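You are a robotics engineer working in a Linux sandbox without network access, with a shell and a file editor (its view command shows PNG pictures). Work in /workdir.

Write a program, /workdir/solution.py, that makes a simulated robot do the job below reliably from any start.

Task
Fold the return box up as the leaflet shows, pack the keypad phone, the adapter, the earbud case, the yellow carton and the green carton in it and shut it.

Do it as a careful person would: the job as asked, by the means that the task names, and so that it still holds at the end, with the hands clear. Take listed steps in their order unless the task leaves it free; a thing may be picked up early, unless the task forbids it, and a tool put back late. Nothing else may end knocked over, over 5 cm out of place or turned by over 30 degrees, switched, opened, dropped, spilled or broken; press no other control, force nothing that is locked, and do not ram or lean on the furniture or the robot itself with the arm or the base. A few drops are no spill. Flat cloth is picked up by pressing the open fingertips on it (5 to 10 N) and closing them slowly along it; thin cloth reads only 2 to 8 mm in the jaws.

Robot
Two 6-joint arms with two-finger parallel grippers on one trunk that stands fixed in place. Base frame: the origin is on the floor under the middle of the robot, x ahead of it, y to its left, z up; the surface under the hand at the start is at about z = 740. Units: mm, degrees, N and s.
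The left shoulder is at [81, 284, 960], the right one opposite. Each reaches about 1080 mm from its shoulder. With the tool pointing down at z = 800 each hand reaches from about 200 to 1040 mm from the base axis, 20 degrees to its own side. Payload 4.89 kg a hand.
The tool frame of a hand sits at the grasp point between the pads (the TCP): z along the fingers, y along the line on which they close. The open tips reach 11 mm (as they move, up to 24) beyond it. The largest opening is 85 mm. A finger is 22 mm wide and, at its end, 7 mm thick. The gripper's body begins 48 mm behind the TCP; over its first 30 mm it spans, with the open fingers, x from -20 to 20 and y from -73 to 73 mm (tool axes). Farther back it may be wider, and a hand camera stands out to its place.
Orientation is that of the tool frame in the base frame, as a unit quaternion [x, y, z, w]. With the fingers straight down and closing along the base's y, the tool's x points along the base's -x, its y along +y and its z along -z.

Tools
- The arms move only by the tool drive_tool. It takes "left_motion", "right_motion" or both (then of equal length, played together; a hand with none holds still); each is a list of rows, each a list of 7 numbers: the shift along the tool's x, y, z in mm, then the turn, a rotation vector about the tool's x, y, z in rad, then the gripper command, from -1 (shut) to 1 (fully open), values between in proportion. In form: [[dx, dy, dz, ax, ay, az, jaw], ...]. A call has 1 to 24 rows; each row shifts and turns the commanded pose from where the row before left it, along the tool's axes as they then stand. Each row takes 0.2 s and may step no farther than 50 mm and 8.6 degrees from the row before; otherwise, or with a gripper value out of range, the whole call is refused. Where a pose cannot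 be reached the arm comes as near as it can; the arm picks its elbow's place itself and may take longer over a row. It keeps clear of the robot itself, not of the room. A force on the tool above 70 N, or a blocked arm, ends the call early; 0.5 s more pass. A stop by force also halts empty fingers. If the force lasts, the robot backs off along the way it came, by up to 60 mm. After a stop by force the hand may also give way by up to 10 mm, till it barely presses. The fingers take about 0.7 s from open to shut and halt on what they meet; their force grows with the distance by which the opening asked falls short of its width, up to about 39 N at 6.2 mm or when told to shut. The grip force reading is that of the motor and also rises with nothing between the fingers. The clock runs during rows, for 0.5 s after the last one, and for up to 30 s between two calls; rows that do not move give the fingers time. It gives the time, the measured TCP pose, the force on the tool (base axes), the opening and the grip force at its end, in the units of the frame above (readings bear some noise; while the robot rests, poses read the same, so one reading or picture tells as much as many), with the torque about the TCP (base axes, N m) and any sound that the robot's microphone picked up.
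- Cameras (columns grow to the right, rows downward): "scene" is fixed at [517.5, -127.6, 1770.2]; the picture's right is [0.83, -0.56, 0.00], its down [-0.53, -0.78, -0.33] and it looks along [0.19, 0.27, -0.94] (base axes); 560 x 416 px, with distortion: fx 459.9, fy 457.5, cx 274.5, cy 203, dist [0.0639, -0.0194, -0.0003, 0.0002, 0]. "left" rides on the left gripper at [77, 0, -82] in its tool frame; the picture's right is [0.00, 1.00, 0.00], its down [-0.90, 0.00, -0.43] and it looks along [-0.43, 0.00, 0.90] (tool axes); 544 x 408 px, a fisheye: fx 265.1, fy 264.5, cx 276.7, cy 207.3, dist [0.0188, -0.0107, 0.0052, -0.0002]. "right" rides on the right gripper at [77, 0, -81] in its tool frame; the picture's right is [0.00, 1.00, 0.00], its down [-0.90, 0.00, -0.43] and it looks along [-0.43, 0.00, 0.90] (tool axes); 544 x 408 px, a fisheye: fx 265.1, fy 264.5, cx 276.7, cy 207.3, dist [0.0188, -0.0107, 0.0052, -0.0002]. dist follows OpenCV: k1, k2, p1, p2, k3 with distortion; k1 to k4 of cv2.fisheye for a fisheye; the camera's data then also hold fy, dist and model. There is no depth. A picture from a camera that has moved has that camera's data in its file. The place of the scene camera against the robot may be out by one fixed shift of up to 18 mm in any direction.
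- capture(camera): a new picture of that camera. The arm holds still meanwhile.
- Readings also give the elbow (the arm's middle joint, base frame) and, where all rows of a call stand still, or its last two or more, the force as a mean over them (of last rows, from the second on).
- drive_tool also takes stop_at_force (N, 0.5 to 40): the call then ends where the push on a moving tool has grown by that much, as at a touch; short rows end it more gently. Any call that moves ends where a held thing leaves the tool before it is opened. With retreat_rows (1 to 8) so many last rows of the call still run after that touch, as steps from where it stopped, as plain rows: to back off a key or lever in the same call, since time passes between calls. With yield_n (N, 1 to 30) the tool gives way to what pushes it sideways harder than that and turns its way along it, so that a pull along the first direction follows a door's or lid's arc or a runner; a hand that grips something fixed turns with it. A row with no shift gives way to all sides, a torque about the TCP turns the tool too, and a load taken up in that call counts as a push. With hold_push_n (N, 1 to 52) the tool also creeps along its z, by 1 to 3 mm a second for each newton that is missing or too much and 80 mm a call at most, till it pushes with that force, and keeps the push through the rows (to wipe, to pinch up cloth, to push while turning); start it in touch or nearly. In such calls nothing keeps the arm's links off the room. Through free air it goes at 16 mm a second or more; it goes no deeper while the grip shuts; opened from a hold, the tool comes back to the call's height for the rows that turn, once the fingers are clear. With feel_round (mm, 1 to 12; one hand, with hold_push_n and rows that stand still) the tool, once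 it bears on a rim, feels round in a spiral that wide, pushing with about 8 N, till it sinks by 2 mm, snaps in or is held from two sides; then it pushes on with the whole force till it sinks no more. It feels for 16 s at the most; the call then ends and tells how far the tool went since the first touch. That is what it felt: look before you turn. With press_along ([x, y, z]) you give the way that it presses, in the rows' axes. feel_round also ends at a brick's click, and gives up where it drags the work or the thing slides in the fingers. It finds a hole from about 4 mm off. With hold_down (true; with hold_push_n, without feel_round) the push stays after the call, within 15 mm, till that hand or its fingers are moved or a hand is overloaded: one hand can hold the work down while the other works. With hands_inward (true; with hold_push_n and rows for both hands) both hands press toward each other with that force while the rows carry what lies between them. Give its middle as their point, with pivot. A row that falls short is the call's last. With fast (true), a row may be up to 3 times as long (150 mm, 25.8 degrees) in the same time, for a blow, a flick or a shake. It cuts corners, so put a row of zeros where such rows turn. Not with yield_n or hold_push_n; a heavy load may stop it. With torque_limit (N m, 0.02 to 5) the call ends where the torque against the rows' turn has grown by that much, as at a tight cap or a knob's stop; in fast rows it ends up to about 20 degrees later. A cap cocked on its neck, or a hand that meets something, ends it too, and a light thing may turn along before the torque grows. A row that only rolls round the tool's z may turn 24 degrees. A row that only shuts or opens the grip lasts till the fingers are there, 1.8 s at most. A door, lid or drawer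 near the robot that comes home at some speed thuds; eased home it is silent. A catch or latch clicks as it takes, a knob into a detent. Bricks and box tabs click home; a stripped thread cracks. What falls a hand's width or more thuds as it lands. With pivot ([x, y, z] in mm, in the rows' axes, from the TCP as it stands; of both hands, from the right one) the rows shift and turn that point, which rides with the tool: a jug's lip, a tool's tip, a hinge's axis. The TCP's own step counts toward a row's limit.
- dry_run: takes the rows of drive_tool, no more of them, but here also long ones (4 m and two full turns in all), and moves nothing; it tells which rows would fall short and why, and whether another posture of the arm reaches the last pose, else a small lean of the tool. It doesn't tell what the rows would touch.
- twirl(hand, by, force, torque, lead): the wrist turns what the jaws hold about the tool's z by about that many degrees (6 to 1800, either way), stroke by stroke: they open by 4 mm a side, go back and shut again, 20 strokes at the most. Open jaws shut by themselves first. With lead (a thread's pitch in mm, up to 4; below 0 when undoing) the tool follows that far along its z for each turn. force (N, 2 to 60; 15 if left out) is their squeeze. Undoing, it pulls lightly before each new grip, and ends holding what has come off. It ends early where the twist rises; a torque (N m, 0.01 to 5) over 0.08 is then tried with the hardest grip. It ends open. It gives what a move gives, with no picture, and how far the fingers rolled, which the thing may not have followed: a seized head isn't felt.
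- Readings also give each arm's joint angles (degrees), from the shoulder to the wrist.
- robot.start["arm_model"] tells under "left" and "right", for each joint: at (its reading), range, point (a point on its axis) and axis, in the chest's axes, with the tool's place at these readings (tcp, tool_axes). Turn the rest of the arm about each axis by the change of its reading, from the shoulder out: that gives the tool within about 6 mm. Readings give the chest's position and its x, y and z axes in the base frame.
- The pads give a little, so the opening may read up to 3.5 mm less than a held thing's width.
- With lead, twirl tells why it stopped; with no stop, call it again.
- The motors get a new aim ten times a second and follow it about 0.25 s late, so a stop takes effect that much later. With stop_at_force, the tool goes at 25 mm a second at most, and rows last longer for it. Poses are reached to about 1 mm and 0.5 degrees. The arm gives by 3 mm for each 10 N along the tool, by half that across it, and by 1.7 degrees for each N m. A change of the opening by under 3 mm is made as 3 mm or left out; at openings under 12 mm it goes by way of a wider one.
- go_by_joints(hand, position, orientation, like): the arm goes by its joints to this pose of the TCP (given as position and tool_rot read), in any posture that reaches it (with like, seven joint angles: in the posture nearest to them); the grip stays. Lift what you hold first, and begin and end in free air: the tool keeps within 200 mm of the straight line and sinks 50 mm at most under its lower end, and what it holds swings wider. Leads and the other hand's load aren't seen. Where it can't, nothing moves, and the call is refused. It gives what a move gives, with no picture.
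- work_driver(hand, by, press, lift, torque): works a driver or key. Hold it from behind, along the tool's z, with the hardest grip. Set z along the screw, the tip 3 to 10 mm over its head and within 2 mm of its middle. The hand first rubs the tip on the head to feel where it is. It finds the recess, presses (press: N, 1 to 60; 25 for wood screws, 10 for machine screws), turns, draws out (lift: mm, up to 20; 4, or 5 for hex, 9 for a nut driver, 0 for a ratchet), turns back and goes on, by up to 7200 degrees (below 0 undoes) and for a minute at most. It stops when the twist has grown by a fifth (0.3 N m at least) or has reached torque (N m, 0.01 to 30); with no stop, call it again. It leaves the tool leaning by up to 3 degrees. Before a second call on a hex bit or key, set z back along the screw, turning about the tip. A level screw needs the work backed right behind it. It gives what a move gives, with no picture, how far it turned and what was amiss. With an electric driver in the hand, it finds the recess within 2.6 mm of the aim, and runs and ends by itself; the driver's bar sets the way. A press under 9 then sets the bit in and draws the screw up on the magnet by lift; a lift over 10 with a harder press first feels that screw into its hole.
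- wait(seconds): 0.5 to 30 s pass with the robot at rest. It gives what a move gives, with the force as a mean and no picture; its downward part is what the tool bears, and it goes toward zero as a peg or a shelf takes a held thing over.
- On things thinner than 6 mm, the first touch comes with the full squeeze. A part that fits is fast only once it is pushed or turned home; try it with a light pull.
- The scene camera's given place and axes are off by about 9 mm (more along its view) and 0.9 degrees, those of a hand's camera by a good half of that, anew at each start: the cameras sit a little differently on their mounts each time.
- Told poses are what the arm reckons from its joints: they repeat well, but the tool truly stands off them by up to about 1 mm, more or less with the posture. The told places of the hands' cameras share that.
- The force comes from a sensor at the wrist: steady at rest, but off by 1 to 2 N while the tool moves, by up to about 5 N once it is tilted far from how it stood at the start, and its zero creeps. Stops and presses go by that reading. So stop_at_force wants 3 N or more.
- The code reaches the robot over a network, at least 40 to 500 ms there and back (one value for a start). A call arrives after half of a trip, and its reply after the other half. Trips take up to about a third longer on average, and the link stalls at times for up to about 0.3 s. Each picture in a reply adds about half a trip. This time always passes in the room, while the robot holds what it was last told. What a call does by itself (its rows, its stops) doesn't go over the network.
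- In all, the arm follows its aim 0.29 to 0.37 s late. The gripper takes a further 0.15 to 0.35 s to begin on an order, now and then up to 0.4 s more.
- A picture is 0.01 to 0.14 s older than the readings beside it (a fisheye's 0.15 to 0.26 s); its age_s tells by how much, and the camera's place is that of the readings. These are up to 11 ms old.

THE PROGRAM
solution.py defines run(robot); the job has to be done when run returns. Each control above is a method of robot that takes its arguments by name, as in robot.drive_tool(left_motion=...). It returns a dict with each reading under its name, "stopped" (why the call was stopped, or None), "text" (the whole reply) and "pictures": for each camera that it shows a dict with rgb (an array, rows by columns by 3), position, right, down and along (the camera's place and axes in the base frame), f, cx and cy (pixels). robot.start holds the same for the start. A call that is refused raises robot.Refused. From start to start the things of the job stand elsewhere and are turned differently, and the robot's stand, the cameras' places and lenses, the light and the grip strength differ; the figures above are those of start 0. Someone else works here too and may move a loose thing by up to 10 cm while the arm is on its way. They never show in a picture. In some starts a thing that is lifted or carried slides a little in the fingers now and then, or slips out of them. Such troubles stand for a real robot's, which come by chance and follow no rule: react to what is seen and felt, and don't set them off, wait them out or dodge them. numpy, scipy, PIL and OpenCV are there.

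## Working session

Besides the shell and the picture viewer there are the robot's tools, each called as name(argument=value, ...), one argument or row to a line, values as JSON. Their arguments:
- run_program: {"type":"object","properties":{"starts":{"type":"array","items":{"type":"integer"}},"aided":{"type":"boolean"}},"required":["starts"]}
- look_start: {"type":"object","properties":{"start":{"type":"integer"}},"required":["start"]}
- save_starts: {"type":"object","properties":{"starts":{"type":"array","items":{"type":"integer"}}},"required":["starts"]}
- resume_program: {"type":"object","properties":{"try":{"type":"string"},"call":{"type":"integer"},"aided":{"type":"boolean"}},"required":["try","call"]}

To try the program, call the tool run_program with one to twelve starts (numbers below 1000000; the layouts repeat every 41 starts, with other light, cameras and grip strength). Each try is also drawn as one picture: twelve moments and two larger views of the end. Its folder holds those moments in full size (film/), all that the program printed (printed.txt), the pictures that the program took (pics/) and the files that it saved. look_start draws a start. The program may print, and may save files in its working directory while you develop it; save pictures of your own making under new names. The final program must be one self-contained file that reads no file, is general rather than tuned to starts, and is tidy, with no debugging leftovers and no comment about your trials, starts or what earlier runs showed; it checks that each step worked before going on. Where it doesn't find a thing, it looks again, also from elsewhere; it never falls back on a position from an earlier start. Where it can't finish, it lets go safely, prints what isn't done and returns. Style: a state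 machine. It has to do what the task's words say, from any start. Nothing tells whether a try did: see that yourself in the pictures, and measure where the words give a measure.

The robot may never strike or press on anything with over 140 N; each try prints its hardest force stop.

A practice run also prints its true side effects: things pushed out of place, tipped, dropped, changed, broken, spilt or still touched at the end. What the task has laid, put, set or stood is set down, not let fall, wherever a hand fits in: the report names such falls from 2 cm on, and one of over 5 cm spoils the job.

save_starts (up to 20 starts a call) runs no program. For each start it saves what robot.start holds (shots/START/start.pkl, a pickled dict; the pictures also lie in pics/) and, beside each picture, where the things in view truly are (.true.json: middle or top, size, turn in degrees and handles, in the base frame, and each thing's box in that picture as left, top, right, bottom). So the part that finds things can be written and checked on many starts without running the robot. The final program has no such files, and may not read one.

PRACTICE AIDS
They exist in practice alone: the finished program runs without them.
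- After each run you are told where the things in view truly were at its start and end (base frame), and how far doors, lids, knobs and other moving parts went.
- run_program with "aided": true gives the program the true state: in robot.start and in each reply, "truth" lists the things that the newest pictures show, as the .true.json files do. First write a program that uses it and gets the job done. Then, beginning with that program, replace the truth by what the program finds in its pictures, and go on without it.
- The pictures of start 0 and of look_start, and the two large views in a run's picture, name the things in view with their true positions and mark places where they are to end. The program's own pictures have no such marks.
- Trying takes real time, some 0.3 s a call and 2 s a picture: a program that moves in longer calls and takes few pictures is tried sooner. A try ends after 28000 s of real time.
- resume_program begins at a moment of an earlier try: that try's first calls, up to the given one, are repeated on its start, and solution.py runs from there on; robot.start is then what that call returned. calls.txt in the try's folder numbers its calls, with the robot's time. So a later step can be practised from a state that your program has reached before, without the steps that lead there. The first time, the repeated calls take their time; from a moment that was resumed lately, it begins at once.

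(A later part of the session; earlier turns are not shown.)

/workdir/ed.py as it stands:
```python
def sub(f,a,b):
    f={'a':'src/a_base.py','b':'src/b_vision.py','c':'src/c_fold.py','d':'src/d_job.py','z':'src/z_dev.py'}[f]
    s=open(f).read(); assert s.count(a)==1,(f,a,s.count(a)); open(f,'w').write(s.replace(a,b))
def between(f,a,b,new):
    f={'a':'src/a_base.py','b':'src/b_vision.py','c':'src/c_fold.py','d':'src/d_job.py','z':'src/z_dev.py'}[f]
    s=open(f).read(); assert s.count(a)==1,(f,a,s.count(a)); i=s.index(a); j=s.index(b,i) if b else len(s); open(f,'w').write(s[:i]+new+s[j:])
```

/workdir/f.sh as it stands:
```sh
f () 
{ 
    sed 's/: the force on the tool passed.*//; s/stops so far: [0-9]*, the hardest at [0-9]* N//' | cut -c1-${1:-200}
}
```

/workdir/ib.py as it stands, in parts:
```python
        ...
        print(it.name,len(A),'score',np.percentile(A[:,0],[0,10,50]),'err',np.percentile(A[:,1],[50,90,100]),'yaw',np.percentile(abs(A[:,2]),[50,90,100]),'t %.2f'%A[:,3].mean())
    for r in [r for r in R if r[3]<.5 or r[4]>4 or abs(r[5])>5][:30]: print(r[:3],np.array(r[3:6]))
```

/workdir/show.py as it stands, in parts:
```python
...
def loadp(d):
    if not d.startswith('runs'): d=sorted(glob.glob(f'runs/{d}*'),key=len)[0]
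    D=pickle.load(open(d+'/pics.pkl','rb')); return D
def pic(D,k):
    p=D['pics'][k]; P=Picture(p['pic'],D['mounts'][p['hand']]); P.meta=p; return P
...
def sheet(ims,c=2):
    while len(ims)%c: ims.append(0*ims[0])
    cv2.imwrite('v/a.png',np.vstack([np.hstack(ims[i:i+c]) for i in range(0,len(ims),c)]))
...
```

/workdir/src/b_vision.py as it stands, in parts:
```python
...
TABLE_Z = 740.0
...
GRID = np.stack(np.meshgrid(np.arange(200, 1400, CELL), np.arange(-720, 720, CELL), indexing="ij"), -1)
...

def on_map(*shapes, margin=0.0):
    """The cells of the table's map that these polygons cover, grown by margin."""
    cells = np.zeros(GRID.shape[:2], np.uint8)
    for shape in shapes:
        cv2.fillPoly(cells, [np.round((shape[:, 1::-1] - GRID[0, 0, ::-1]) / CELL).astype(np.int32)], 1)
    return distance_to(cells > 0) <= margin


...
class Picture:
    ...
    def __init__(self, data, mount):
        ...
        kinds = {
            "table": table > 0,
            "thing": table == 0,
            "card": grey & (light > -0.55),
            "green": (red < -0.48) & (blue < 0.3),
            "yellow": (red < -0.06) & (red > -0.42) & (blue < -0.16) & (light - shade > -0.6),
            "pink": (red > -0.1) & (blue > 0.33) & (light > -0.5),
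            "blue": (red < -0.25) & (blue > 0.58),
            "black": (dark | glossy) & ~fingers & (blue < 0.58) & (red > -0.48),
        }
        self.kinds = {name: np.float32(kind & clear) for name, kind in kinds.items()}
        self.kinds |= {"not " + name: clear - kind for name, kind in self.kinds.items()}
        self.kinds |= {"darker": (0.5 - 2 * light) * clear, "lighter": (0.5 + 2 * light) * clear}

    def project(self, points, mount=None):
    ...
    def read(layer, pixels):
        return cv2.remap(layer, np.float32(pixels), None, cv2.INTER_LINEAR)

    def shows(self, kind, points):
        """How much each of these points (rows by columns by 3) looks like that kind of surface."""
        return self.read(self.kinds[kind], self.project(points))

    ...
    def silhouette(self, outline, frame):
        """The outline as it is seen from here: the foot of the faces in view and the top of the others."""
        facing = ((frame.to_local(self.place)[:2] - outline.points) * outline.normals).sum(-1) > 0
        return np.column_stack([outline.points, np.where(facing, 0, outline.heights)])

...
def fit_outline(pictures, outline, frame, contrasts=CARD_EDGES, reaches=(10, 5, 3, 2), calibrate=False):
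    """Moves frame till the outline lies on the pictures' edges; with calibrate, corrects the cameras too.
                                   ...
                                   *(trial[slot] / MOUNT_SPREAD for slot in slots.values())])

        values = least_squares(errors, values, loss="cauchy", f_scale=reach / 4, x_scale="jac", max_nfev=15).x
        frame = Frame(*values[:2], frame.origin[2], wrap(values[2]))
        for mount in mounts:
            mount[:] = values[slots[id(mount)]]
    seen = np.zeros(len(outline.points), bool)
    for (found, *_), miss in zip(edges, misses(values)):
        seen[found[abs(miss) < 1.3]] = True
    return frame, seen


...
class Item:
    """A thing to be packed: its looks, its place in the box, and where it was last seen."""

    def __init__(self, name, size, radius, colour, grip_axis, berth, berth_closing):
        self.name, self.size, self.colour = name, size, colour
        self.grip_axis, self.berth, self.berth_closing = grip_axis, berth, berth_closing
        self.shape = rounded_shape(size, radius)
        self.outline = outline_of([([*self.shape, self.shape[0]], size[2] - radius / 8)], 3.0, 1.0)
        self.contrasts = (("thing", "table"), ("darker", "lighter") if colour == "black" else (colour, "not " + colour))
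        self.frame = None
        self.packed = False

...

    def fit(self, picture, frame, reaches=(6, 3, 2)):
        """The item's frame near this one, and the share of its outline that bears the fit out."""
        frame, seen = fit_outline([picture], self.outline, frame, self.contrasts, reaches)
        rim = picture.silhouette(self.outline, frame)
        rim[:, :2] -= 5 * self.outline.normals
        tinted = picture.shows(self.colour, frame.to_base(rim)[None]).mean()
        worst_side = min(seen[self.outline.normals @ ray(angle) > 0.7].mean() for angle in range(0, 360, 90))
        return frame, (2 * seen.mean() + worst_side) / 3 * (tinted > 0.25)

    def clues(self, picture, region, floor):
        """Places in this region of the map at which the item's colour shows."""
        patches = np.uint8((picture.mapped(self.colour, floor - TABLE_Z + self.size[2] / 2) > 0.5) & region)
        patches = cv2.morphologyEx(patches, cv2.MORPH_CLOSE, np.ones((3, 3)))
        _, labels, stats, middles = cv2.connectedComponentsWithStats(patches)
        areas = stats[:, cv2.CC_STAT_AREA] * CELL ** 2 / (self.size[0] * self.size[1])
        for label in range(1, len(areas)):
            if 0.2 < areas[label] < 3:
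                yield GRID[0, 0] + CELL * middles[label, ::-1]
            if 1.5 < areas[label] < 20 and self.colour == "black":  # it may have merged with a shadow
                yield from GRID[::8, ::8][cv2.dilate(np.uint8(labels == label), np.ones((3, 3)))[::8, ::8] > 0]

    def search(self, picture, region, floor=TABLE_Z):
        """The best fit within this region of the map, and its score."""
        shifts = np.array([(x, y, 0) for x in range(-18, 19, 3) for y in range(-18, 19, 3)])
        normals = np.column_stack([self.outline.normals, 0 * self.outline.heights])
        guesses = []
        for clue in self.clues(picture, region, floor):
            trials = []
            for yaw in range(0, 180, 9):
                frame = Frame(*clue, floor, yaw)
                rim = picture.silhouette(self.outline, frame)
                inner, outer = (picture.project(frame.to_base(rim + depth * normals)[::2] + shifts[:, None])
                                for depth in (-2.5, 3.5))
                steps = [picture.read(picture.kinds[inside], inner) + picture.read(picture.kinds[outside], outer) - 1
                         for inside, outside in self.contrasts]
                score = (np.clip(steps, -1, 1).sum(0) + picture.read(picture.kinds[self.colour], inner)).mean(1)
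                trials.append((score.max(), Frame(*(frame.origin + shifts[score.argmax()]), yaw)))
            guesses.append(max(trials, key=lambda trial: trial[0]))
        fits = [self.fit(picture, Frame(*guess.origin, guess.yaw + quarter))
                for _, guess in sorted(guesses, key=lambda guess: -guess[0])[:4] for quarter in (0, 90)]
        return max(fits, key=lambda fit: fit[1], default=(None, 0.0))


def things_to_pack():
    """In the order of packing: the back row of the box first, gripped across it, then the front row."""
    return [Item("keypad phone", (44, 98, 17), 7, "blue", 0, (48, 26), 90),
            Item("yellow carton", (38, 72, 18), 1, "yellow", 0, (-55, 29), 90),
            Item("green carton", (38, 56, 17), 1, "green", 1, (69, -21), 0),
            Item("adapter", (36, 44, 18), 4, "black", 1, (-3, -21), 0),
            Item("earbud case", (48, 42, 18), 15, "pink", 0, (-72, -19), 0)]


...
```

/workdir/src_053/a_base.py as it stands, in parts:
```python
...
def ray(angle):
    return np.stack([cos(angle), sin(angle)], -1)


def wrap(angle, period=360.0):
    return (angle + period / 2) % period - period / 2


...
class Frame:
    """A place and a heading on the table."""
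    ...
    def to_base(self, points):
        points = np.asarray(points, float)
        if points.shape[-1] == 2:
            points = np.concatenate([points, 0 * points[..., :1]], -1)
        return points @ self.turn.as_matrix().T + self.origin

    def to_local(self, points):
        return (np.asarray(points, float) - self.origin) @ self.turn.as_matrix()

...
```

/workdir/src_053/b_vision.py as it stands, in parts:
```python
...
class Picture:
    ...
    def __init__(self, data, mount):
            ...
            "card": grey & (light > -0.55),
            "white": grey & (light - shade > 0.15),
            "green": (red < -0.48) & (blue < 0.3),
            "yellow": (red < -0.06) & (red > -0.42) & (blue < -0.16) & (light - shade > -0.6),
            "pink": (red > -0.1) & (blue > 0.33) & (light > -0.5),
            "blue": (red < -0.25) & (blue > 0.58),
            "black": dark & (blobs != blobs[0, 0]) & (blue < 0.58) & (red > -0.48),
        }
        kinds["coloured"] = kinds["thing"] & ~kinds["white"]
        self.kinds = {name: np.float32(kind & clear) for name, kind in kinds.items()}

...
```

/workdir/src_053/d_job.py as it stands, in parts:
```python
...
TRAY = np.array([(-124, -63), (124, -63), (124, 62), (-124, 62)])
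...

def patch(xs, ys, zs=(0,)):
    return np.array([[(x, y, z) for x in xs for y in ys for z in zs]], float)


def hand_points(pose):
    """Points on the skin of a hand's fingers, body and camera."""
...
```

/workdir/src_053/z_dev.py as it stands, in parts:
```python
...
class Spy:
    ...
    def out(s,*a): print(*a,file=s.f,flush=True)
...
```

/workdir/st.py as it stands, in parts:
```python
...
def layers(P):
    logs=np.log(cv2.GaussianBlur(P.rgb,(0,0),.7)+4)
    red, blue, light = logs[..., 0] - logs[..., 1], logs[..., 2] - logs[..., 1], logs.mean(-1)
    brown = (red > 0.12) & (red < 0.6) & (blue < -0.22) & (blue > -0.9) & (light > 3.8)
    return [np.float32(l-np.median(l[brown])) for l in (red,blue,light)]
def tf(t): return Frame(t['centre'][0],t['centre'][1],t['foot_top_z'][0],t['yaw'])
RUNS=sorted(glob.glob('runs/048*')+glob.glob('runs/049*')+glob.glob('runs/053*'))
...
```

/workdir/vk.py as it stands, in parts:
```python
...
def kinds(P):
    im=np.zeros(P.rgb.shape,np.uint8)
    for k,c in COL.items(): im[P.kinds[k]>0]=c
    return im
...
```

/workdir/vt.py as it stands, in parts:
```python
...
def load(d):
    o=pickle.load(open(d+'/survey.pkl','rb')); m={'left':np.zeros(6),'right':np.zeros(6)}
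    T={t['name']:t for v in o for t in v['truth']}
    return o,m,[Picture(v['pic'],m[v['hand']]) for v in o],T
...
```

View /workdir/v/a.png

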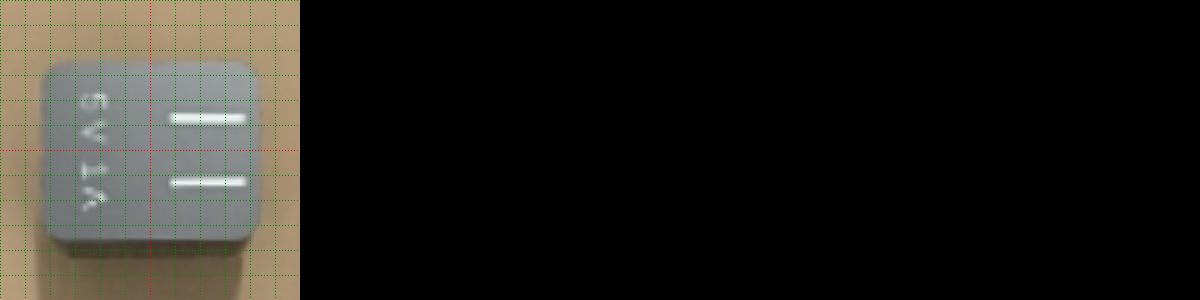

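```bash
cd /workdir && python - <<'E'
from ed import *
sub('b','''        kinds["coloured"]''','''X''') if 0 else None
sub('b','''            "black": (dark | glossy) & ~fingers & (blue < 0.58) & (red > -0.48),
''','''            "black": (dark | glossy) & ~fingers & (blue < 0.58) & (red > -0.48),
            "bright line": cv2.dilate(cv2.morphologyEx(light, cv2.MORPH_TOPHAT, np.ones((7, 7))), None) > 0.3,
''')
sub('b','seen[found[abs(miss) < 1.3]] = True','seen[found[abs(miss) < 0.65 * reaches[-1]]] = True')
between('b','    def fit(self, picture','    def clues','''    def shows_prongs(self, picture, frame, shifts):
        """For each shift of the frame, how plainly two bright prongs show on the item's top; 0 if it has none."""
        if not self.prongs:
            return np.zeros(len(shifts))
        gap, *span = self.prongs
        on, off = ([picture.shows("bright line", frame.to_base(patch(xs, end * np.linspace(*span, 4), self.size[2:]))
                                  + shifts[:, None]).mean(1) for end in (-1, 1)]
                   for xs in ((-gap, gap), (-2 * gap, 0, 2 * gap)))
        return np.maximum(np.subtract(on, off).max(0), 0)

    def fit(self, picture, frame):
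        """The item's frame near this one, and the share of its outline that bears the fit out."""
        reach = int(np.clip(round(3.4 * picture.focal[0] / np.linalg.norm(picture.place - frame.origin)), 2, 5))
        frame, seen = fit_outline([picture], self.outline, frame, self.contrasts, (reach + 2, reach, reach))
        rim = picture.silhouette(self.outline, frame)
        rim[:, :2] -= 5 * self.outline.normals
        tinted = picture.shows(self.colour, frame.to_base(rim)[None]).mean()
        worst_side = min(seen[self.outline.normals @ ray(angle) > 0.7].mean() for angle in range(0, 360, 90))
        prongs, = self.shows_prongs(picture, frame, np.zeros((1, 3)))
        return frame, ((2 * seen.mean() + worst_side) / 3 + prongs / 2) * (tinted > 0.25)

''')
sub('b','''                score = (np.clip(steps, -1, 1).sum(0) + picture.read(picture.kinds[self.colour], inner)).mean(1)
''','''                score = ((np.clip(steps, -1, 1).sum(0) + picture.read(picture.kinds[self.colour], inner)).mean(1)
                         + self.shows_prongs(picture, frame, shifts))
''')
sub('b','''grip_axis, berth, berth_closing):
        self.name, self.size, self.colour = name, size, colour
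''','''grip_axis, berth, berth_closing, prongs=None):
        self.name, self.size, self.colour = name, size, colour
        self.prongs = prongs  # how far from the middle they lie across the top, and from where to where along it
''')
sub('b','"black", 1, (-3, -21), 0),','"black", 1, (-3, -21), 0, prongs=(6.4, 6, 17)),')
sub('d','''def patch(xs, ys, zs=(0,)):
    return np.array([[(x, y, z) for x in xs for y in ys for z in zs]], float)


''','')
sub('b','''def on_map(*shapes''','''def patch(xs, ys, zs=(0,)):
    return np.array([[(x, y, z) for x in xs for y in ys for z in zs]], float)


def on_map(*shapes''')
E
export OMP_NUM_THREADS=1; python ib.py tray; python ib.py close
```

```text
keypad phone 88 score [0.62 0.73 0.85] err [0.9  1.54 2.64] yaw [0.59 1.88 3.2 ] t 0.06
yellow carton 77 score [0.29 0.58 1.  ] err [0.98 1.81 3.74] yaw [0.23 1.35 2.62] t 0.06
green carton 66 score [0.51 0.52 0.54] err [1.92 2.81 3.38] yaw [0.41 0.71 1.09] t 0.06
adapter 27 score [0.37 0.43 0.85] err [ 1.41 15.47 19.74] yaw [ 1.13  6.78 80.03] t 0.69
earbud case 17 score [0.75 0.91 1.  ] err [1.3  1.96 2.62] yaw [0.35 1.9  3.4 ] t 0.05
('adapter', '049_start5', 41) [ 0.44 14.79  0.09]
('adapter', '049_start5', 43) [ 0.42  5.03 -0.13]
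('yellow carton', '049_start5', 44) [ 0.44  0.93 -0.06]
('adapter', '053_start12', 42) [ 0.7  15.02  7.38]
('adapter', '053_start12', 44) [ 0.37  3.8  -0.49]
('adapter', '053_start30', 39) [ 0.49 19.74 72.91]
('adapter', '053_start30', 41) [ 0.47  2.53 80.03]
('adapter', '053_start30', 43) [ 0.67 15.65 -5.84]
('yellow carton', '053_start30', 45) [ 0.49  3.36 -0.11]
('adapter', '053_start30', 45) [ 0.51 15.94 -0.23]
('yellow carton', '053_start31', 39) [0.44 1.51 0.13]
('yellow carton', '053_start43', 36) [ 0.37  1.11 -0.22]
('adapter', '053_start43', 44) [ 0.85  1.7  -6.38]
('yellow carton', '053_start43', 47) [ 0.29  1.04 -0.13]
('adapter', '053_start54', 50) [ 0.43 15.26  1.13]
('adapter', '053_start54', 52) [ 0.48 15.34  0.93]
('yellow carton', '053_start73', 43) [ 0.44  2.13 -0.48]
keypad phone 24 score [0.   0.89 1.  ] err [ 1.04  1.63 99.  ] yaw [ 0.34  0.59 99.  ] t 0.06
yellow carton 21 score [0.25 0.55 0.92] err [ 1.56  2.59 25.63] yaw [ 0.26  0.5  89.63] t 0.06
green carton 27 score [1. 1. 1.] err [1.22 1.91 2.25] yaw [0.3  0.63 0.81] t 0.05
adapter 27 score [1.34 1.4  1.5 ] err [1.86 3.74 4.04] yaw [0.38 0.7  0.99] t 0.07
earbud case 64 score [0.59 0.9  1.  ] err [1.01 2.73 3.47] yaw [0.54 1.98 2.43] t 0.06
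('keypad phone', '048_start3', 10) [ 0.16 30.97  0.49]
('keypad phone', '049_start44', 10) [ 0. 99. 99.]
('yellow carton', '053_start30', 32) [  0.25  25.63 -89.63]
('yellow carton', '053_start43', 31) [ 0.28 11.41 -0.16]
('adapter', '053_start64', 72) [ 1.5   4.04 -0.08]
```

```bash
cd /workdir && cat > t1.py <<'E'
from st import *
ims=[]
it=things_to_pack()[3]
sh=np.array([(x,y,0) for x in range(-4,5) for y in range(-4,5)])
for r,k in (('049_start5',41),('053_start12',42),('053_start30',39),('053_start30',43),('053_start54',50),('053_start43',44)):
    P=pic(loadp(r),k); F=tf({t['name']:t for t in P.meta['truth']}['adapter'])
    L=layers(P)[2]; th=cv2.morphologyEx(L,cv2.MORPH_TOPHAT,np.ones((7,7)))
    s=it.shows_prongs(P,F,sh); G,sc=it.fit(P,F); print(r,k,s.max(),sh[s.argmax()],sc,F.to_local(G.origin),G.yaw-F.yaw)
    c=P.project(F.origin).astype(int); w=np.s_[c[1]-40:c[1]+40,c[0]-40:c[0]+40]
    ims+=[cv2.resize(np.uint8(np.clip(a,0,255)),None,fx=3,fy=3,interpolation=0)[::-1,::-1] for a in (L[w]*100+150,th[w]*400,P.kinds['bright line'][w]*255)]
sheet(ims,6)
E
python t1.py
```

```text
049_start5 41 1.0 [ 0 -1  0] 0.34508547008547014 [5.   0.57 0.  ] -0.3800083415876543
053_start12 42 1.0 [-2 -2  0] 0.36515546085858586 [-3.99  0.85  0.  ] -1.028106033394124
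053_start30 39 1.0 [-2  0  0] 0.3710937450329463 [3.69 1.46 0.  ] -1.014775660440506
053_start30 43 1.0 [-2 -1  0] 0.4062500024835269 [3.59 1.12 0.  ] -1.734889914860446
053_start54 50 1.0 [-1  0  0] 0.3333333333333333 [-4.65 -0.6   0.  ] -0.328884102879897
053_start43 44 1.0 [-2 -1  0] 0.8728632478632479 [-1.73  0.04  0.  ] 353.8885415004887
```

View /workdir/v/a.png

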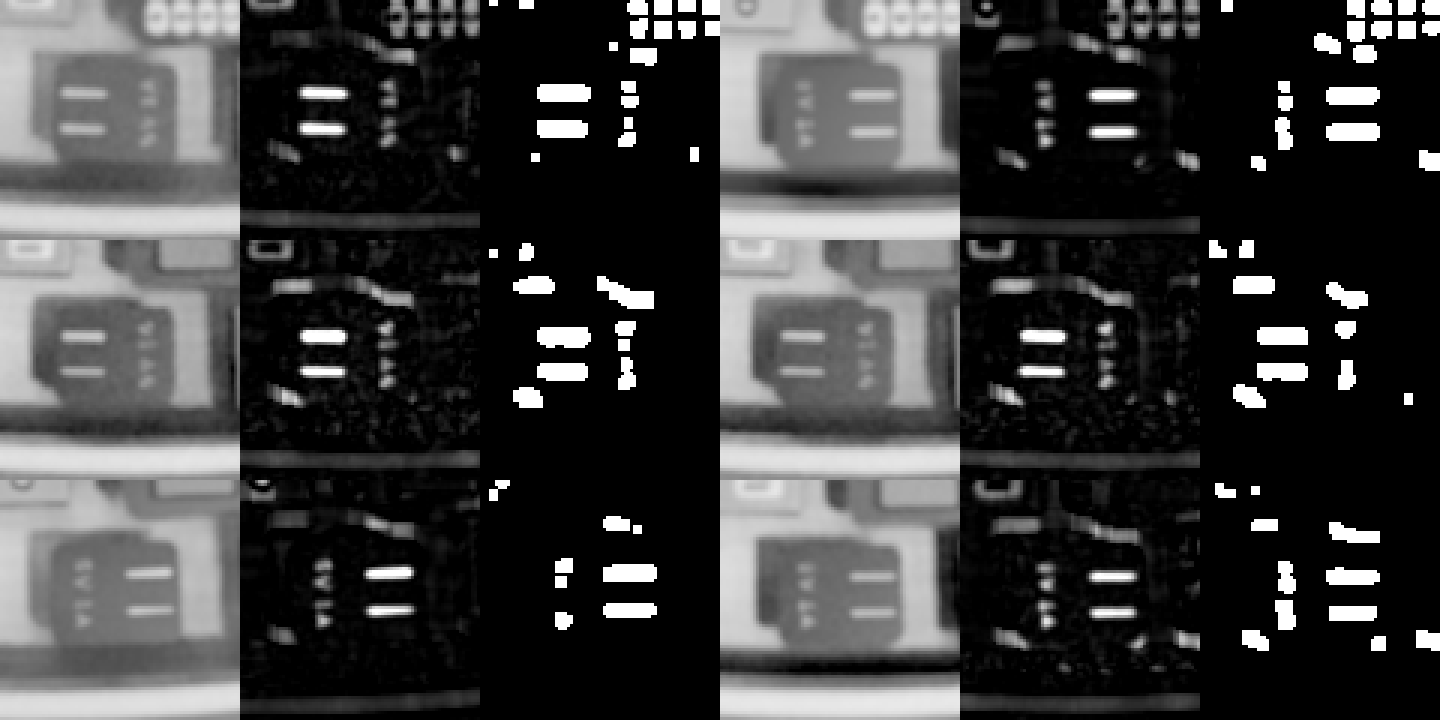

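```bash
cd /workdir && python - <<'E'
from ed import *
sub('b','''        frame, seen = fit_outline([picture], self.outline, frame, self.contrasts, (reach + 2, reach, reach))
''','''        contrasts = self.contrasts[:1] if self.colour == "black" else self.contrasts  # shadows would mislead it
        frame, seen = fit_outline([picture], self.outline, frame, contrasts, (reach + 2, reach, reach))
''')
sub('b','''((2 * seen.mean() + worst_side) / 3 + prongs / 2)''','''max((2 * seen.mean() + worst_side) / 3, 0.8 * prongs)''')
between('b','    def search(self','def things_to_pack','''    def sweep(self, picture, around, spacing, turns):
        """Tries the outline in a lattice of places and at these turns; returns the best score and its frame."""
        shifts = spacing * patch(range(-6, 7), range(-6, 7))[0]
        normals = np.column_stack([self.outline.normals, 0 * self.outline.heights])
        trials = []
        for turn in turns:
            frame = Frame(*around.origin, around.yaw + turn)
            rim = picture.silhouette(self.outline, frame)
            inner, outer = (picture.project(frame.to_base(rim + depth * normals)[::2] + shifts[:, None])
                            for depth in (-2.5, 3.5))
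            steps = [picture.read(picture.kinds[inside], inner) + picture.read(picture.kinds[outside], outer) - 1
                     for inside, outside in self.contrasts]
            score = ((np.clip(steps, -1, 1).sum(0) + picture.read(picture.kinds[self.colour], inner)).mean(1)
                     + self.shows_prongs(picture, frame, shifts))
            trials.append((score.max(), Frame(*(frame.origin + shifts[score.argmax()]), frame.yaw)))
        return max(trials, key=lambda trial: trial[0])

    def search(self, picture, region, floor=TABLE_Z):
        """The best fit within this region of the map, and its score."""
        guesses = sorted((self.sweep(picture, Frame(*clue, floor, 0), 3, range(0, 180, 9))
                          for clue in self.clues(picture, region, floor)), key=lambda guess: -guess[0])
        fits = [self.fit(picture, self.sweep(picture, guess, 1, quarter + np.arange(-6, 7, 3))[1])
                for _, guess in guesses[:4] for quarter in (0, 90)]
        return max(fits, key=lambda fit: round(fit[1], 2), default=(None, 0.0))


''')
E
sed -i 's/r\[3\]<.5 or r\[4\]>4 or abs(r\[5\])>5/r[3]<.4 or r[4]>4 or abs(r[5])>6/' ib.py
export OMP_NUM_THREADS=1; python ib.py tray; python ib.py close
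```

```text
keypad phone 88 score [0.63 0.74 0.85] err [0.86 1.54 3.45] yaw [0.63 1.69 4.55] t 0.07
yellow carton 77 score [0.29 0.51 1.  ] err [0.97 1.94 3.74] yaw [0.2  0.86 2.82] t 0.06
green carton 66 score [0.51 0.52 0.54] err [1.92 2.82 3.49] yaw [0.41 0.78 1.08] t 0.06
adapter 27 score [0.75 0.79 0.8 ] err [ 2.83  4.47 15.03] yaw [ 3.  7. 12.] t 0.64
earbud case 17 score [0.69 0.91 1.  ] err [1.3  1.95 2.63] yaw [0.37 1.87 3.5 ] t 0.05
('adapter', '053_start12', 45) [0.8 0.  9. ]
('adapter', '053_start30', 39) [0.8  4.47 3.  ]
('adapter', '053_start30', 41) [ 0.8   4.12 -3.  ]
('adapter', '053_start30', 43) [0.77 4.47 0.  ]
('adapter', '053_start30', 45) [0.79 4.47 0.  ]
('adapter', '053_start31', 36) [  0.8   1.  -12. ]
('yellow carton', '053_start43', 36) [ 0.37  1.11 -0.23]
('adapter', '053_start43', 46) [ 0.8  15.03 -7.  ]
('yellow carton', '053_start43', 47) [ 0.29  1.04 -0.14]
('adapter', '053_start54', 50) [ 0.8   3.16 -7.  ]
('adapter', '053_start54', 52) [ 0.8   3.16 -7.  ]
('adapter', '053_start73', 43) [ 0.8  13.34  1.  ]
keypad phone 24 score [0.   0.93 1.  ] err [ 1.05  1.63 99.  ] yaw [ 0.33  0.58 99.  ] t 0.07
yellow carton 21 score [0.23 0.55 0.92] err [ 1.56  2.59 25.63] yaw [ 0.28  0.5  89.64] t 0.06
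green carton 27 score [1. 1. 1.] err [1.22 1.91 2.26] yaw [0.29 0.63 0.81] t 0.06
adapter 27 score [0.84 0.88 1.  ] err [1.86 3.74 4.03] yaw [0.32 0.71 1.01] t 0.07
earbud case 64 score [0.65 0.86 1.  ] err [0.97 2.79 3.52] yaw [0.57 1.58 2.6 ] t 0.06
('keypad phone', '048_start3', 10) [ 0.17 34.94 -0.2 ]
('keypad phone', '049_start44', 10) [ 0. 99. 99.]
('yellow carton', '053_start30', 32) [  0.25  25.63 -89.64]
('yellow carton', '053_start43', 31) [ 0.23 15.96  0.48]
('adapter', '053_start64', 72) [ 1.    4.03 -0.08]
```

```bash
cd /workdir && python - <<'E'
from ed import *
sub('b','''            "bright line": cv2.dilate(cv2.morphologyEx(light, cv2.MORPH_TOPHAT, np.ones((7, 7))), None) > 0.3,
''','''            "bright mark": np.clip(cv2.blur(cv2.morphologyEx(light, cv2.MORPH_TOPHAT, np.ones((7, 7))), (3, 3)) / 0.3, 0, 1),
''')
sub('b','np.float32(kind & clear) for','np.float32(kind * clear) for')
between('b','    def shows_prongs','    def fit(self, picture','''    def shows_marks(self, picture, frame, shifts):
        """For each shift of the frame, how plainly the item's marks show, either way round; 0 if it has none."""
        if not self.marks:
            return np.zeros(len(shifts))
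        bright, plain = ([picture.shows("bright mark", frame.to_base(np.concatenate(points, 1) * [1, way, 1])
                                        + shifts[:, None]).mean(1) for way in (-1, 1)] for points in self.marks)
        return np.maximum(np.subtract(bright, plain).max(0), 0)

''')
sub('b','prongs, = self.shows_prongs(','marked, = self.shows_marks(')
sub('b','0.8 * prongs)','marked)')
sub('b','+ self.shows_prongs(picture, frame, shifts))','+ 2 * self.shows_marks(picture, frame, shifts))')
sub('b','prongs=None):','marks=None):')
sub('b','''        self.prongs = prongs  # how far from the middle they lie across the top, and from where to where along it
''','''        self.marks = marks  # points of its top that are bright, and points that are plain
''')
sub('b','prongs=(6.4, 6, 17)),','prongs_and_print),')
sub('b','''    return [Item("keypad''','''    prongs_and_print = ([patch((-6.4, 6.4), (5.5, 9.5, 13.5, 17.5), (18,)), patch((-9, -3, 3, 9), (-11,), (18,))],
                        [patch((-13, 0, 13), (7, 16), (18,)), patch((-6.4, 6.4), (-4, 0), (18,))])
    return [Item("keypad''')
E
export OMP_NUM_THREADS=1; python ib.py tray; python ib.py close
```

```text
keypad phone 88 score [0.63 0.74 0.85] err [0.86 1.54 3.45] yaw [0.63 1.69 4.55] t 0.06
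yellow carton 77 score [0.29 0.51 1.  ] err [0.97 1.94 3.74] yaw [0.2  0.86 2.82] t 0.06
green carton 66 score [0.51 0.52 0.54] err [1.92 2.82 3.49] yaw [0.41 0.78 1.08] t 0.06
adapter 27 score [0.79 0.84 0.9 ] err [1.   1.65 2.24] yaw [2. 3. 6.] t 0.60
earbud case 17 score [0.69 0.91 1.  ] err [1.3  1.95 2.63] yaw [0.37 1.87 3.5 ] t 0.05
('yellow carton', '053_start43', 36) [ 0.37  1.11 -0.23]
('yellow carton', '053_start43', 47) [ 0.29  1.04 -0.14]
keypad phone 24 score [0.   0.93 1.  ] err [ 1.05  1.63 99.  ] yaw [ 0.33  0.58 99.  ] t 0.06
yellow carton 21 score [0.23 0.55 0.92] err [ 1.56  2.59 25.63] yaw [ 0.28  0.5  89.64] t 0.06
green carton 27 score [1. 1. 1.] err [1.22 1.91 2.26] yaw [0.29 0.63 0.81] t 0.05
adapter 27 score [0.87 0.9  1.  ] err [1.86 3.74 4.03] yaw [0.38 0.64 1.01] t 0.07
earbud case 64 score [0.65 0.86 1.  ] err [0.97 2.79 3.52] yaw [0.57 1.58 2.6 ] t 0.06
('keypad phone', '048_start3', 10) [ 0.17 34.94 -0.2 ]
('keypad phone', '049_start44', 10) [ 0. 99. 99.]
('yellow carton', '053_start30', 32) [  0.25  25.63 -89.64]
('yellow carton', '053_start43', 31) [ 0.23 15.96  0.48]
('adapter', '053_start64', 72) [ 1.    4.03 -0.06]
```

```bash
cd /workdir && cat > ob.py <<'E'
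from st import *
import time
from multiprocessing import Pool
def work(d):
    D=loadp(d); out=[]
    c=[pickle.load(open(f,'rb')) for f in glob.glob(d+'/ctx_*.pkl')]; c=[x for x in c if x['table'] is not None]
    if not c: return []
    table=np.unpackbits(c[0]['table'])[:GRID[...,0].size].reshape(GRID.shape[:2])>0; T={}
    for p in D['pics'][:10]: T.update({t['name']:t for t in p['truth'] or []})
    for k,p in enumerate(D['pics'][:60]):
        tr={t['name']:t for t in p['truth'] or []}; T.update(tr)
        if p['pic']['position'][2]<990 or p['state'] not in('survey','clear','steer','pack'): continue
        P=pic(D,k)
        for it in things_to_pack():
            region=table
            if p['state']=='pack': region=table&~on_map(Frame(*p['box']).to_base(TRAY))
            if it.colour=='black': region=region&~on_map(*[tf(T[o.name]).to_base(o.shape) for o in things_to_pack() if o.name in T and o.name!=it.name],margin=12)
            t=time.time(); G,s=it.search(P,region); F=tf(T[it.name])
            e=(np.linalg.norm((G.origin-F.origin)[:2]),wrap(G.yaw-F.yaw,180)) if G else (999,99)
            out.append((it.name,d[5:],k,p['state'],s,*e,time.time()-t,it.name in tr))
    return out
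if __name__=='__main__':
    R=sum(Pool(2).map(work,RUNS+sys.argv[1:]),[]); pickle.dump(R,open('ob.pkl','wb'))
    for it in things_to_pack():
        A=np.array([r[4:] for r in R if r[0]==it.name],float); g=A[:,1]<12
        print(it.name,len(A),'good',g.sum(),'score',np.percentile(A[g,0],[0,10,50]),'bad scores',np.sort(A[~g,0])[-8:],'t %.2f'%A[:,3].mean())
    for r in [r for r in R if r[4]>(.45 if r[0]=='adapter' else .3) and (r[5]>12 or abs(r[6])>15)][:40]: print(r[:4],np.array(r[4:7]))
E
export OMP_NUM_THREADS=1; time python ob.py
```

```text
keypad phone 325 good 118 score [0.   0.   0.62] bad scores [0.21 0.22 0.23 0.23 0.23 0.27 0.31 0.35] t 0.03
yellow carton 325 good 176 score [0.   0.39 0.66] bad scores [0.22 0.25 0.26 0.26 0.34 0.34 0.36 0.39] t 0.04
green carton 325 good 206 score [0.   0.48 0.66] bad scores [0.1  0.14 0.24 0.25 0.26 0.26 0.42 0.42] t 0.04
adapter 325 good 199 score [0.29 0.9  1.  ] bad scores [0.39 0.42 0.43 0.45 0.45 0.46 0.48 0.58] t 1.16
earbud case 325 good 252 score [0.   0.59 0.86] bad scores [0.   0.02 0.08 0.08 0.21 0.29 0.77 0.77] t 0.04
('earbud case', '048_start3', 0, 'survey') [  0.81   6.77 -71.48]
('earbud case', '048_start3', 5, 'survey') [ 0.81  3.57 74.79]
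('green carton', '048_start3', 7, 'survey') [  0.42  14.28 -86.65]
('earbud case', '049_start13', 0, 'survey') [ 0.59  4.06 89.86]
('earbud case', '049_start13', 1, 'survey') [ 0.91  2.72 86.96]
('earbud case', '049_start13', 9, 'survey') [ 0.63  4.17 83.02]
('yellow carton', '049_start13', 29, 'steer') [ 0.34 21.38 -0.8 ]
('yellow carton', '049_start13', 30, 'steer') [ 0.34 21.77 -1.01]
('yellow carton', '049_start19', 0, 'survey') [ 0.64  5.82 15.71]
('earbud case', '049_start19', 0, 'survey') [  0.66   3.76 -72.51]
('keypad phone', '049_start19', 3, 'survey') [ 0.31 43.72 -1.58]
('green carton', '049_start19', 12, 'steer') [  0.42  13.17 -88.66]
('earbud case', '049_start2', 1, 'survey') [ 0.84  6.55 82.7 ]
('earbud case', '049_start23', 1, 'survey') [  0.8    4.3  -26.56]
('earbud case', '049_start30', 1, 'survey') [ 0.91  5.75 81.79]
('green carton', '049_start32', 0, 'survey') [  0.31  10.18 -86.76]
('keypad phone', '049_start32', 9, 'survey') [  0.35 211.39 -12.68]
('earbud case', '049_start44', 1, 'survey') [ 0.73  4.6  79.34]
('earbud case', '049_start44', 7, 'survey') [  0.77   3.15 -89.16]
('yellow carton', '049_start5', 0, 'survey') [ 0.36 21.14  1.74]
('earbud case', '049_start5', 1, 'survey') [ 0.82  5.6  21.3 ]
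('yellow carton', '049_start5', 9, 'survey') [ 0.39 18.07 51.49]
('earbud case', '049_start5', 9, 'survey') [ 0.56  4.21 16.86]
('earbud case', '053_start12', 0, 'survey') [ 0.86  3.04 78.23]
('adapter', '053_start12', 6, 'survey') [  0.45 161.05  51.  ]
('adapter', '053_start12', 42, 'pack') [  0.46 204.97   3.  ]
('earbud case', '053_start12', 42, 'pack') [  0.94   4.91 -16.26]
('adapter', '053_start12', 44, 'pack') [  0.48 205.25   0.  ]
('earbud case', '053_start30', 1, 'survey') [ 1.    5.18 80.36]
('earbud case', '053_start31', 4, 'survey') [  0.38   2.45 -81.03]
('earbud case', '053_start31', 7, 'survey') [  0.45   3.35 -84.27]
('yellow carton', '053_start43', 0, 'survey') [  0.3    6.16 -89.22]
('earbud case', '053_start43', 1, 'survey') [  0.89   6.41 -89.81]
('earbud case', '053_start43', 12, 'steer') [  0.93   4.11 -85.86]
('earbud case', '053_start43', 32, 'pack') [  0.83   3.33 -79.89]
('earbud case', '053_start43', 36, 'pack') [  0.77   3.62 -80.1 ]
('earbud case', '053_start54', 0, 'survey') [  0.59   2.85 -89.49]
('earbud case', '053_start54', 1, 'survey') [ 0.84  2.17 86.43]
('earbud case', '053_start54', 9, 'survey') [ 0.31  4.27 43.09]
('adapter', '053_start54', 50, 'pack') [  0.58 221.31   5.  ]
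real	4m20.666s
user	7m13.026s
sys	0m1.531s
```

```bash
cd /workdir && . ./f.sh; awk '/=== flap/{c=1} /=== wings/{c=0} c' runs/053_start73/log.txt | grep -E 'catch|fold_over|crease|feel|!!!' | f 150; for d in runs/053*; do echo $d $(awk '/=== back_wall/{c=1} /=== shut/{c=0} c' $d/log.txt | grep -o 'BW=[0-9]*' | tr '\n' ' ') $(awk '/=== flap/{c=1} /=== shut/{c=0} c' $d/log.txt | grep -o 'LF=[0-9]*' | tr '\n' ' '); done; python - <<'E'
from st import *
for d in RUNS[-8:]:
    D=loadp(d); T={}
    for p in D['pics']: T.update({t['name']:t for t in p['truth'] or []})
    B=tf(T['return box'])
    print(d[5:],*[(B.to_local(T[i.name]['centre'])[:2]-i.berth).round(0) for i in things_to_pack()],[wrap(T[i.name]['yaw']-B.yaw,90) for i in things_to_pack()])
E
```

```text
218 [414] catch_edge  r[77.2 259.2 97.0] F[-0.7 -0.2 0.3] w0  
219 [416] catch_edge  r[77.9 260.0 48.7] F[-0.9 -0.1 1.0] w0  
220 [418] feel_table  r[77.7 260.3 24.7] F[-1.0 -0.0 1.5] w0 stopped in row 
221 [420] catch_edge  r[77.4 254.9 24.5] F[-0.4 1.6 2.2] w0  
222 [421] catch_edge  r[78.2 251.9 25.5] F[-2.4 15.8 1.0] w0  LF=2
223 [425] fold_over  r[77.8 244.0 37.8] F[-0.3 -0.1 0.2] w0  
224 [428] fold_over  r[78.0 251.8 25.8] F[-2.9 15.8 1.0] w0  LF=4
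225 [431] fold_over  r[77.5 211.6 52.1] F[-0.5 0.1 0.3] w0  LF=6
226 [433] crease_flap  r[77.7 239.9 104.2] F[-0.3 0.4 0.3] w0  
!!! the flap slipped off the finger
244 [470] catch_edge  r[77.9 259.5 96.9] F[-1.2 -0.6 0.8] w0  
245 [471] catch_edge  r[77.3 259.8 48.3] F[-1.0 0.4 1.2] w0  
246 [473] feel_table  r[77.8 260.3 24.6] F[-0.9 -0.0 0.9] w0 stopped in row 
247 [474] catch_edge  r[77.4 254.9 24.6] F[-1.3 1.2 1.7] w0  
248 [476] catch_edge  r[77.5 251.3 25.8] F[-2.2 15.4 2.2] w0  LF=8
249 [480] fold_over  r[77.7 247.2 39.3] F[-2.3 12.5 0.8] w0  LF=32
250 [483] fold_over  r[77.5 251.3 26.2] F[-1.7 14.0 2.7] w0  LF=16
251 [486] fold_over  r[78.0 213.1 51.5] F[-2.1 5.8 0.2] w0  LF=105
252 [488] crease_flap  r[77.4 240.5 103.8] F[-0.6 -0.0 0.4] w0  LF=52
runs/053_start12 BW=42 LF=27 LF=13 LF=105 LF=52
runs/053_start30 BW=42 LF=24 LF=9 LF=105 LF=53
runs/053_start31 BW=43 LF=2 LF=27 LF=14 LF=106 LF=53
runs/053_start43 BW=41 LF=27 LF=12 LF=106 LF=53
runs/053_start54 BW=40 LF=25 LF=10 LF=104 LF=51
runs/053_start60 BW=42 BW=42 LF=2 LF=27 LF=12 LF=105 LF=53 LF=53
runs/053_start64 BW=42 LF=26 LF=12 LF=105 LF=52
runs/053_start73 BW=42 LF=2 LF=4 LF=6 LF=8 LF=32 LF=16 LF=105 LF=52
053_start12 [ 2. -0.] [1. 0.] [ 1. -1.] [1. 0.] [1. 1.] [-1.0, -1.0, 0.0, 0.0, 0.0]
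053_start30 [2. 1.] [-1.  0.] [ 0. -1.] [-0.  1.] [ 0. -1.] [0.0, 0.0, 0.0, 0.0, 1.0]
053_start31 [ 2. -0.] [ 1. -1.] [-1. -1.] [ 0. -1.] [ 0. -1.] [1.0, 0.0, 0.0, 1.0, 1.0]
053_start43 [ 1. -1.] [ 2. -1.] [ 1. -1.] [ 1. -1.] [ 1. -1.] [-1.0, 0.0, 0.0, 0.0, 0.0]
053_start54 [1. 1.] [0. 2.] [ 1. -0.] [0. 0.] [ 0. -2.] [0.0, 1.0, 0.0, -1.0, 0.0]
053_start60 [3. 1.] [0. 1.] [ 2. -1.] [-121.  360.] [-170.  166.] [0.0, 0.0, 0.0, -1.0, 24.0]
053_start64 [ 2. -0.] [ 3. -1.] [-1. -1.] [0. 1.] [ 0. -0.] [0.0, 0.0, 0.0, 0.0, 0.0]
053_start73 [ 1. -0.] [2. 1.] [ 1. -1.] [1. 1.] [2. 0.] [0.0, 0.0, 0.0, -1.0, -1.0]
```

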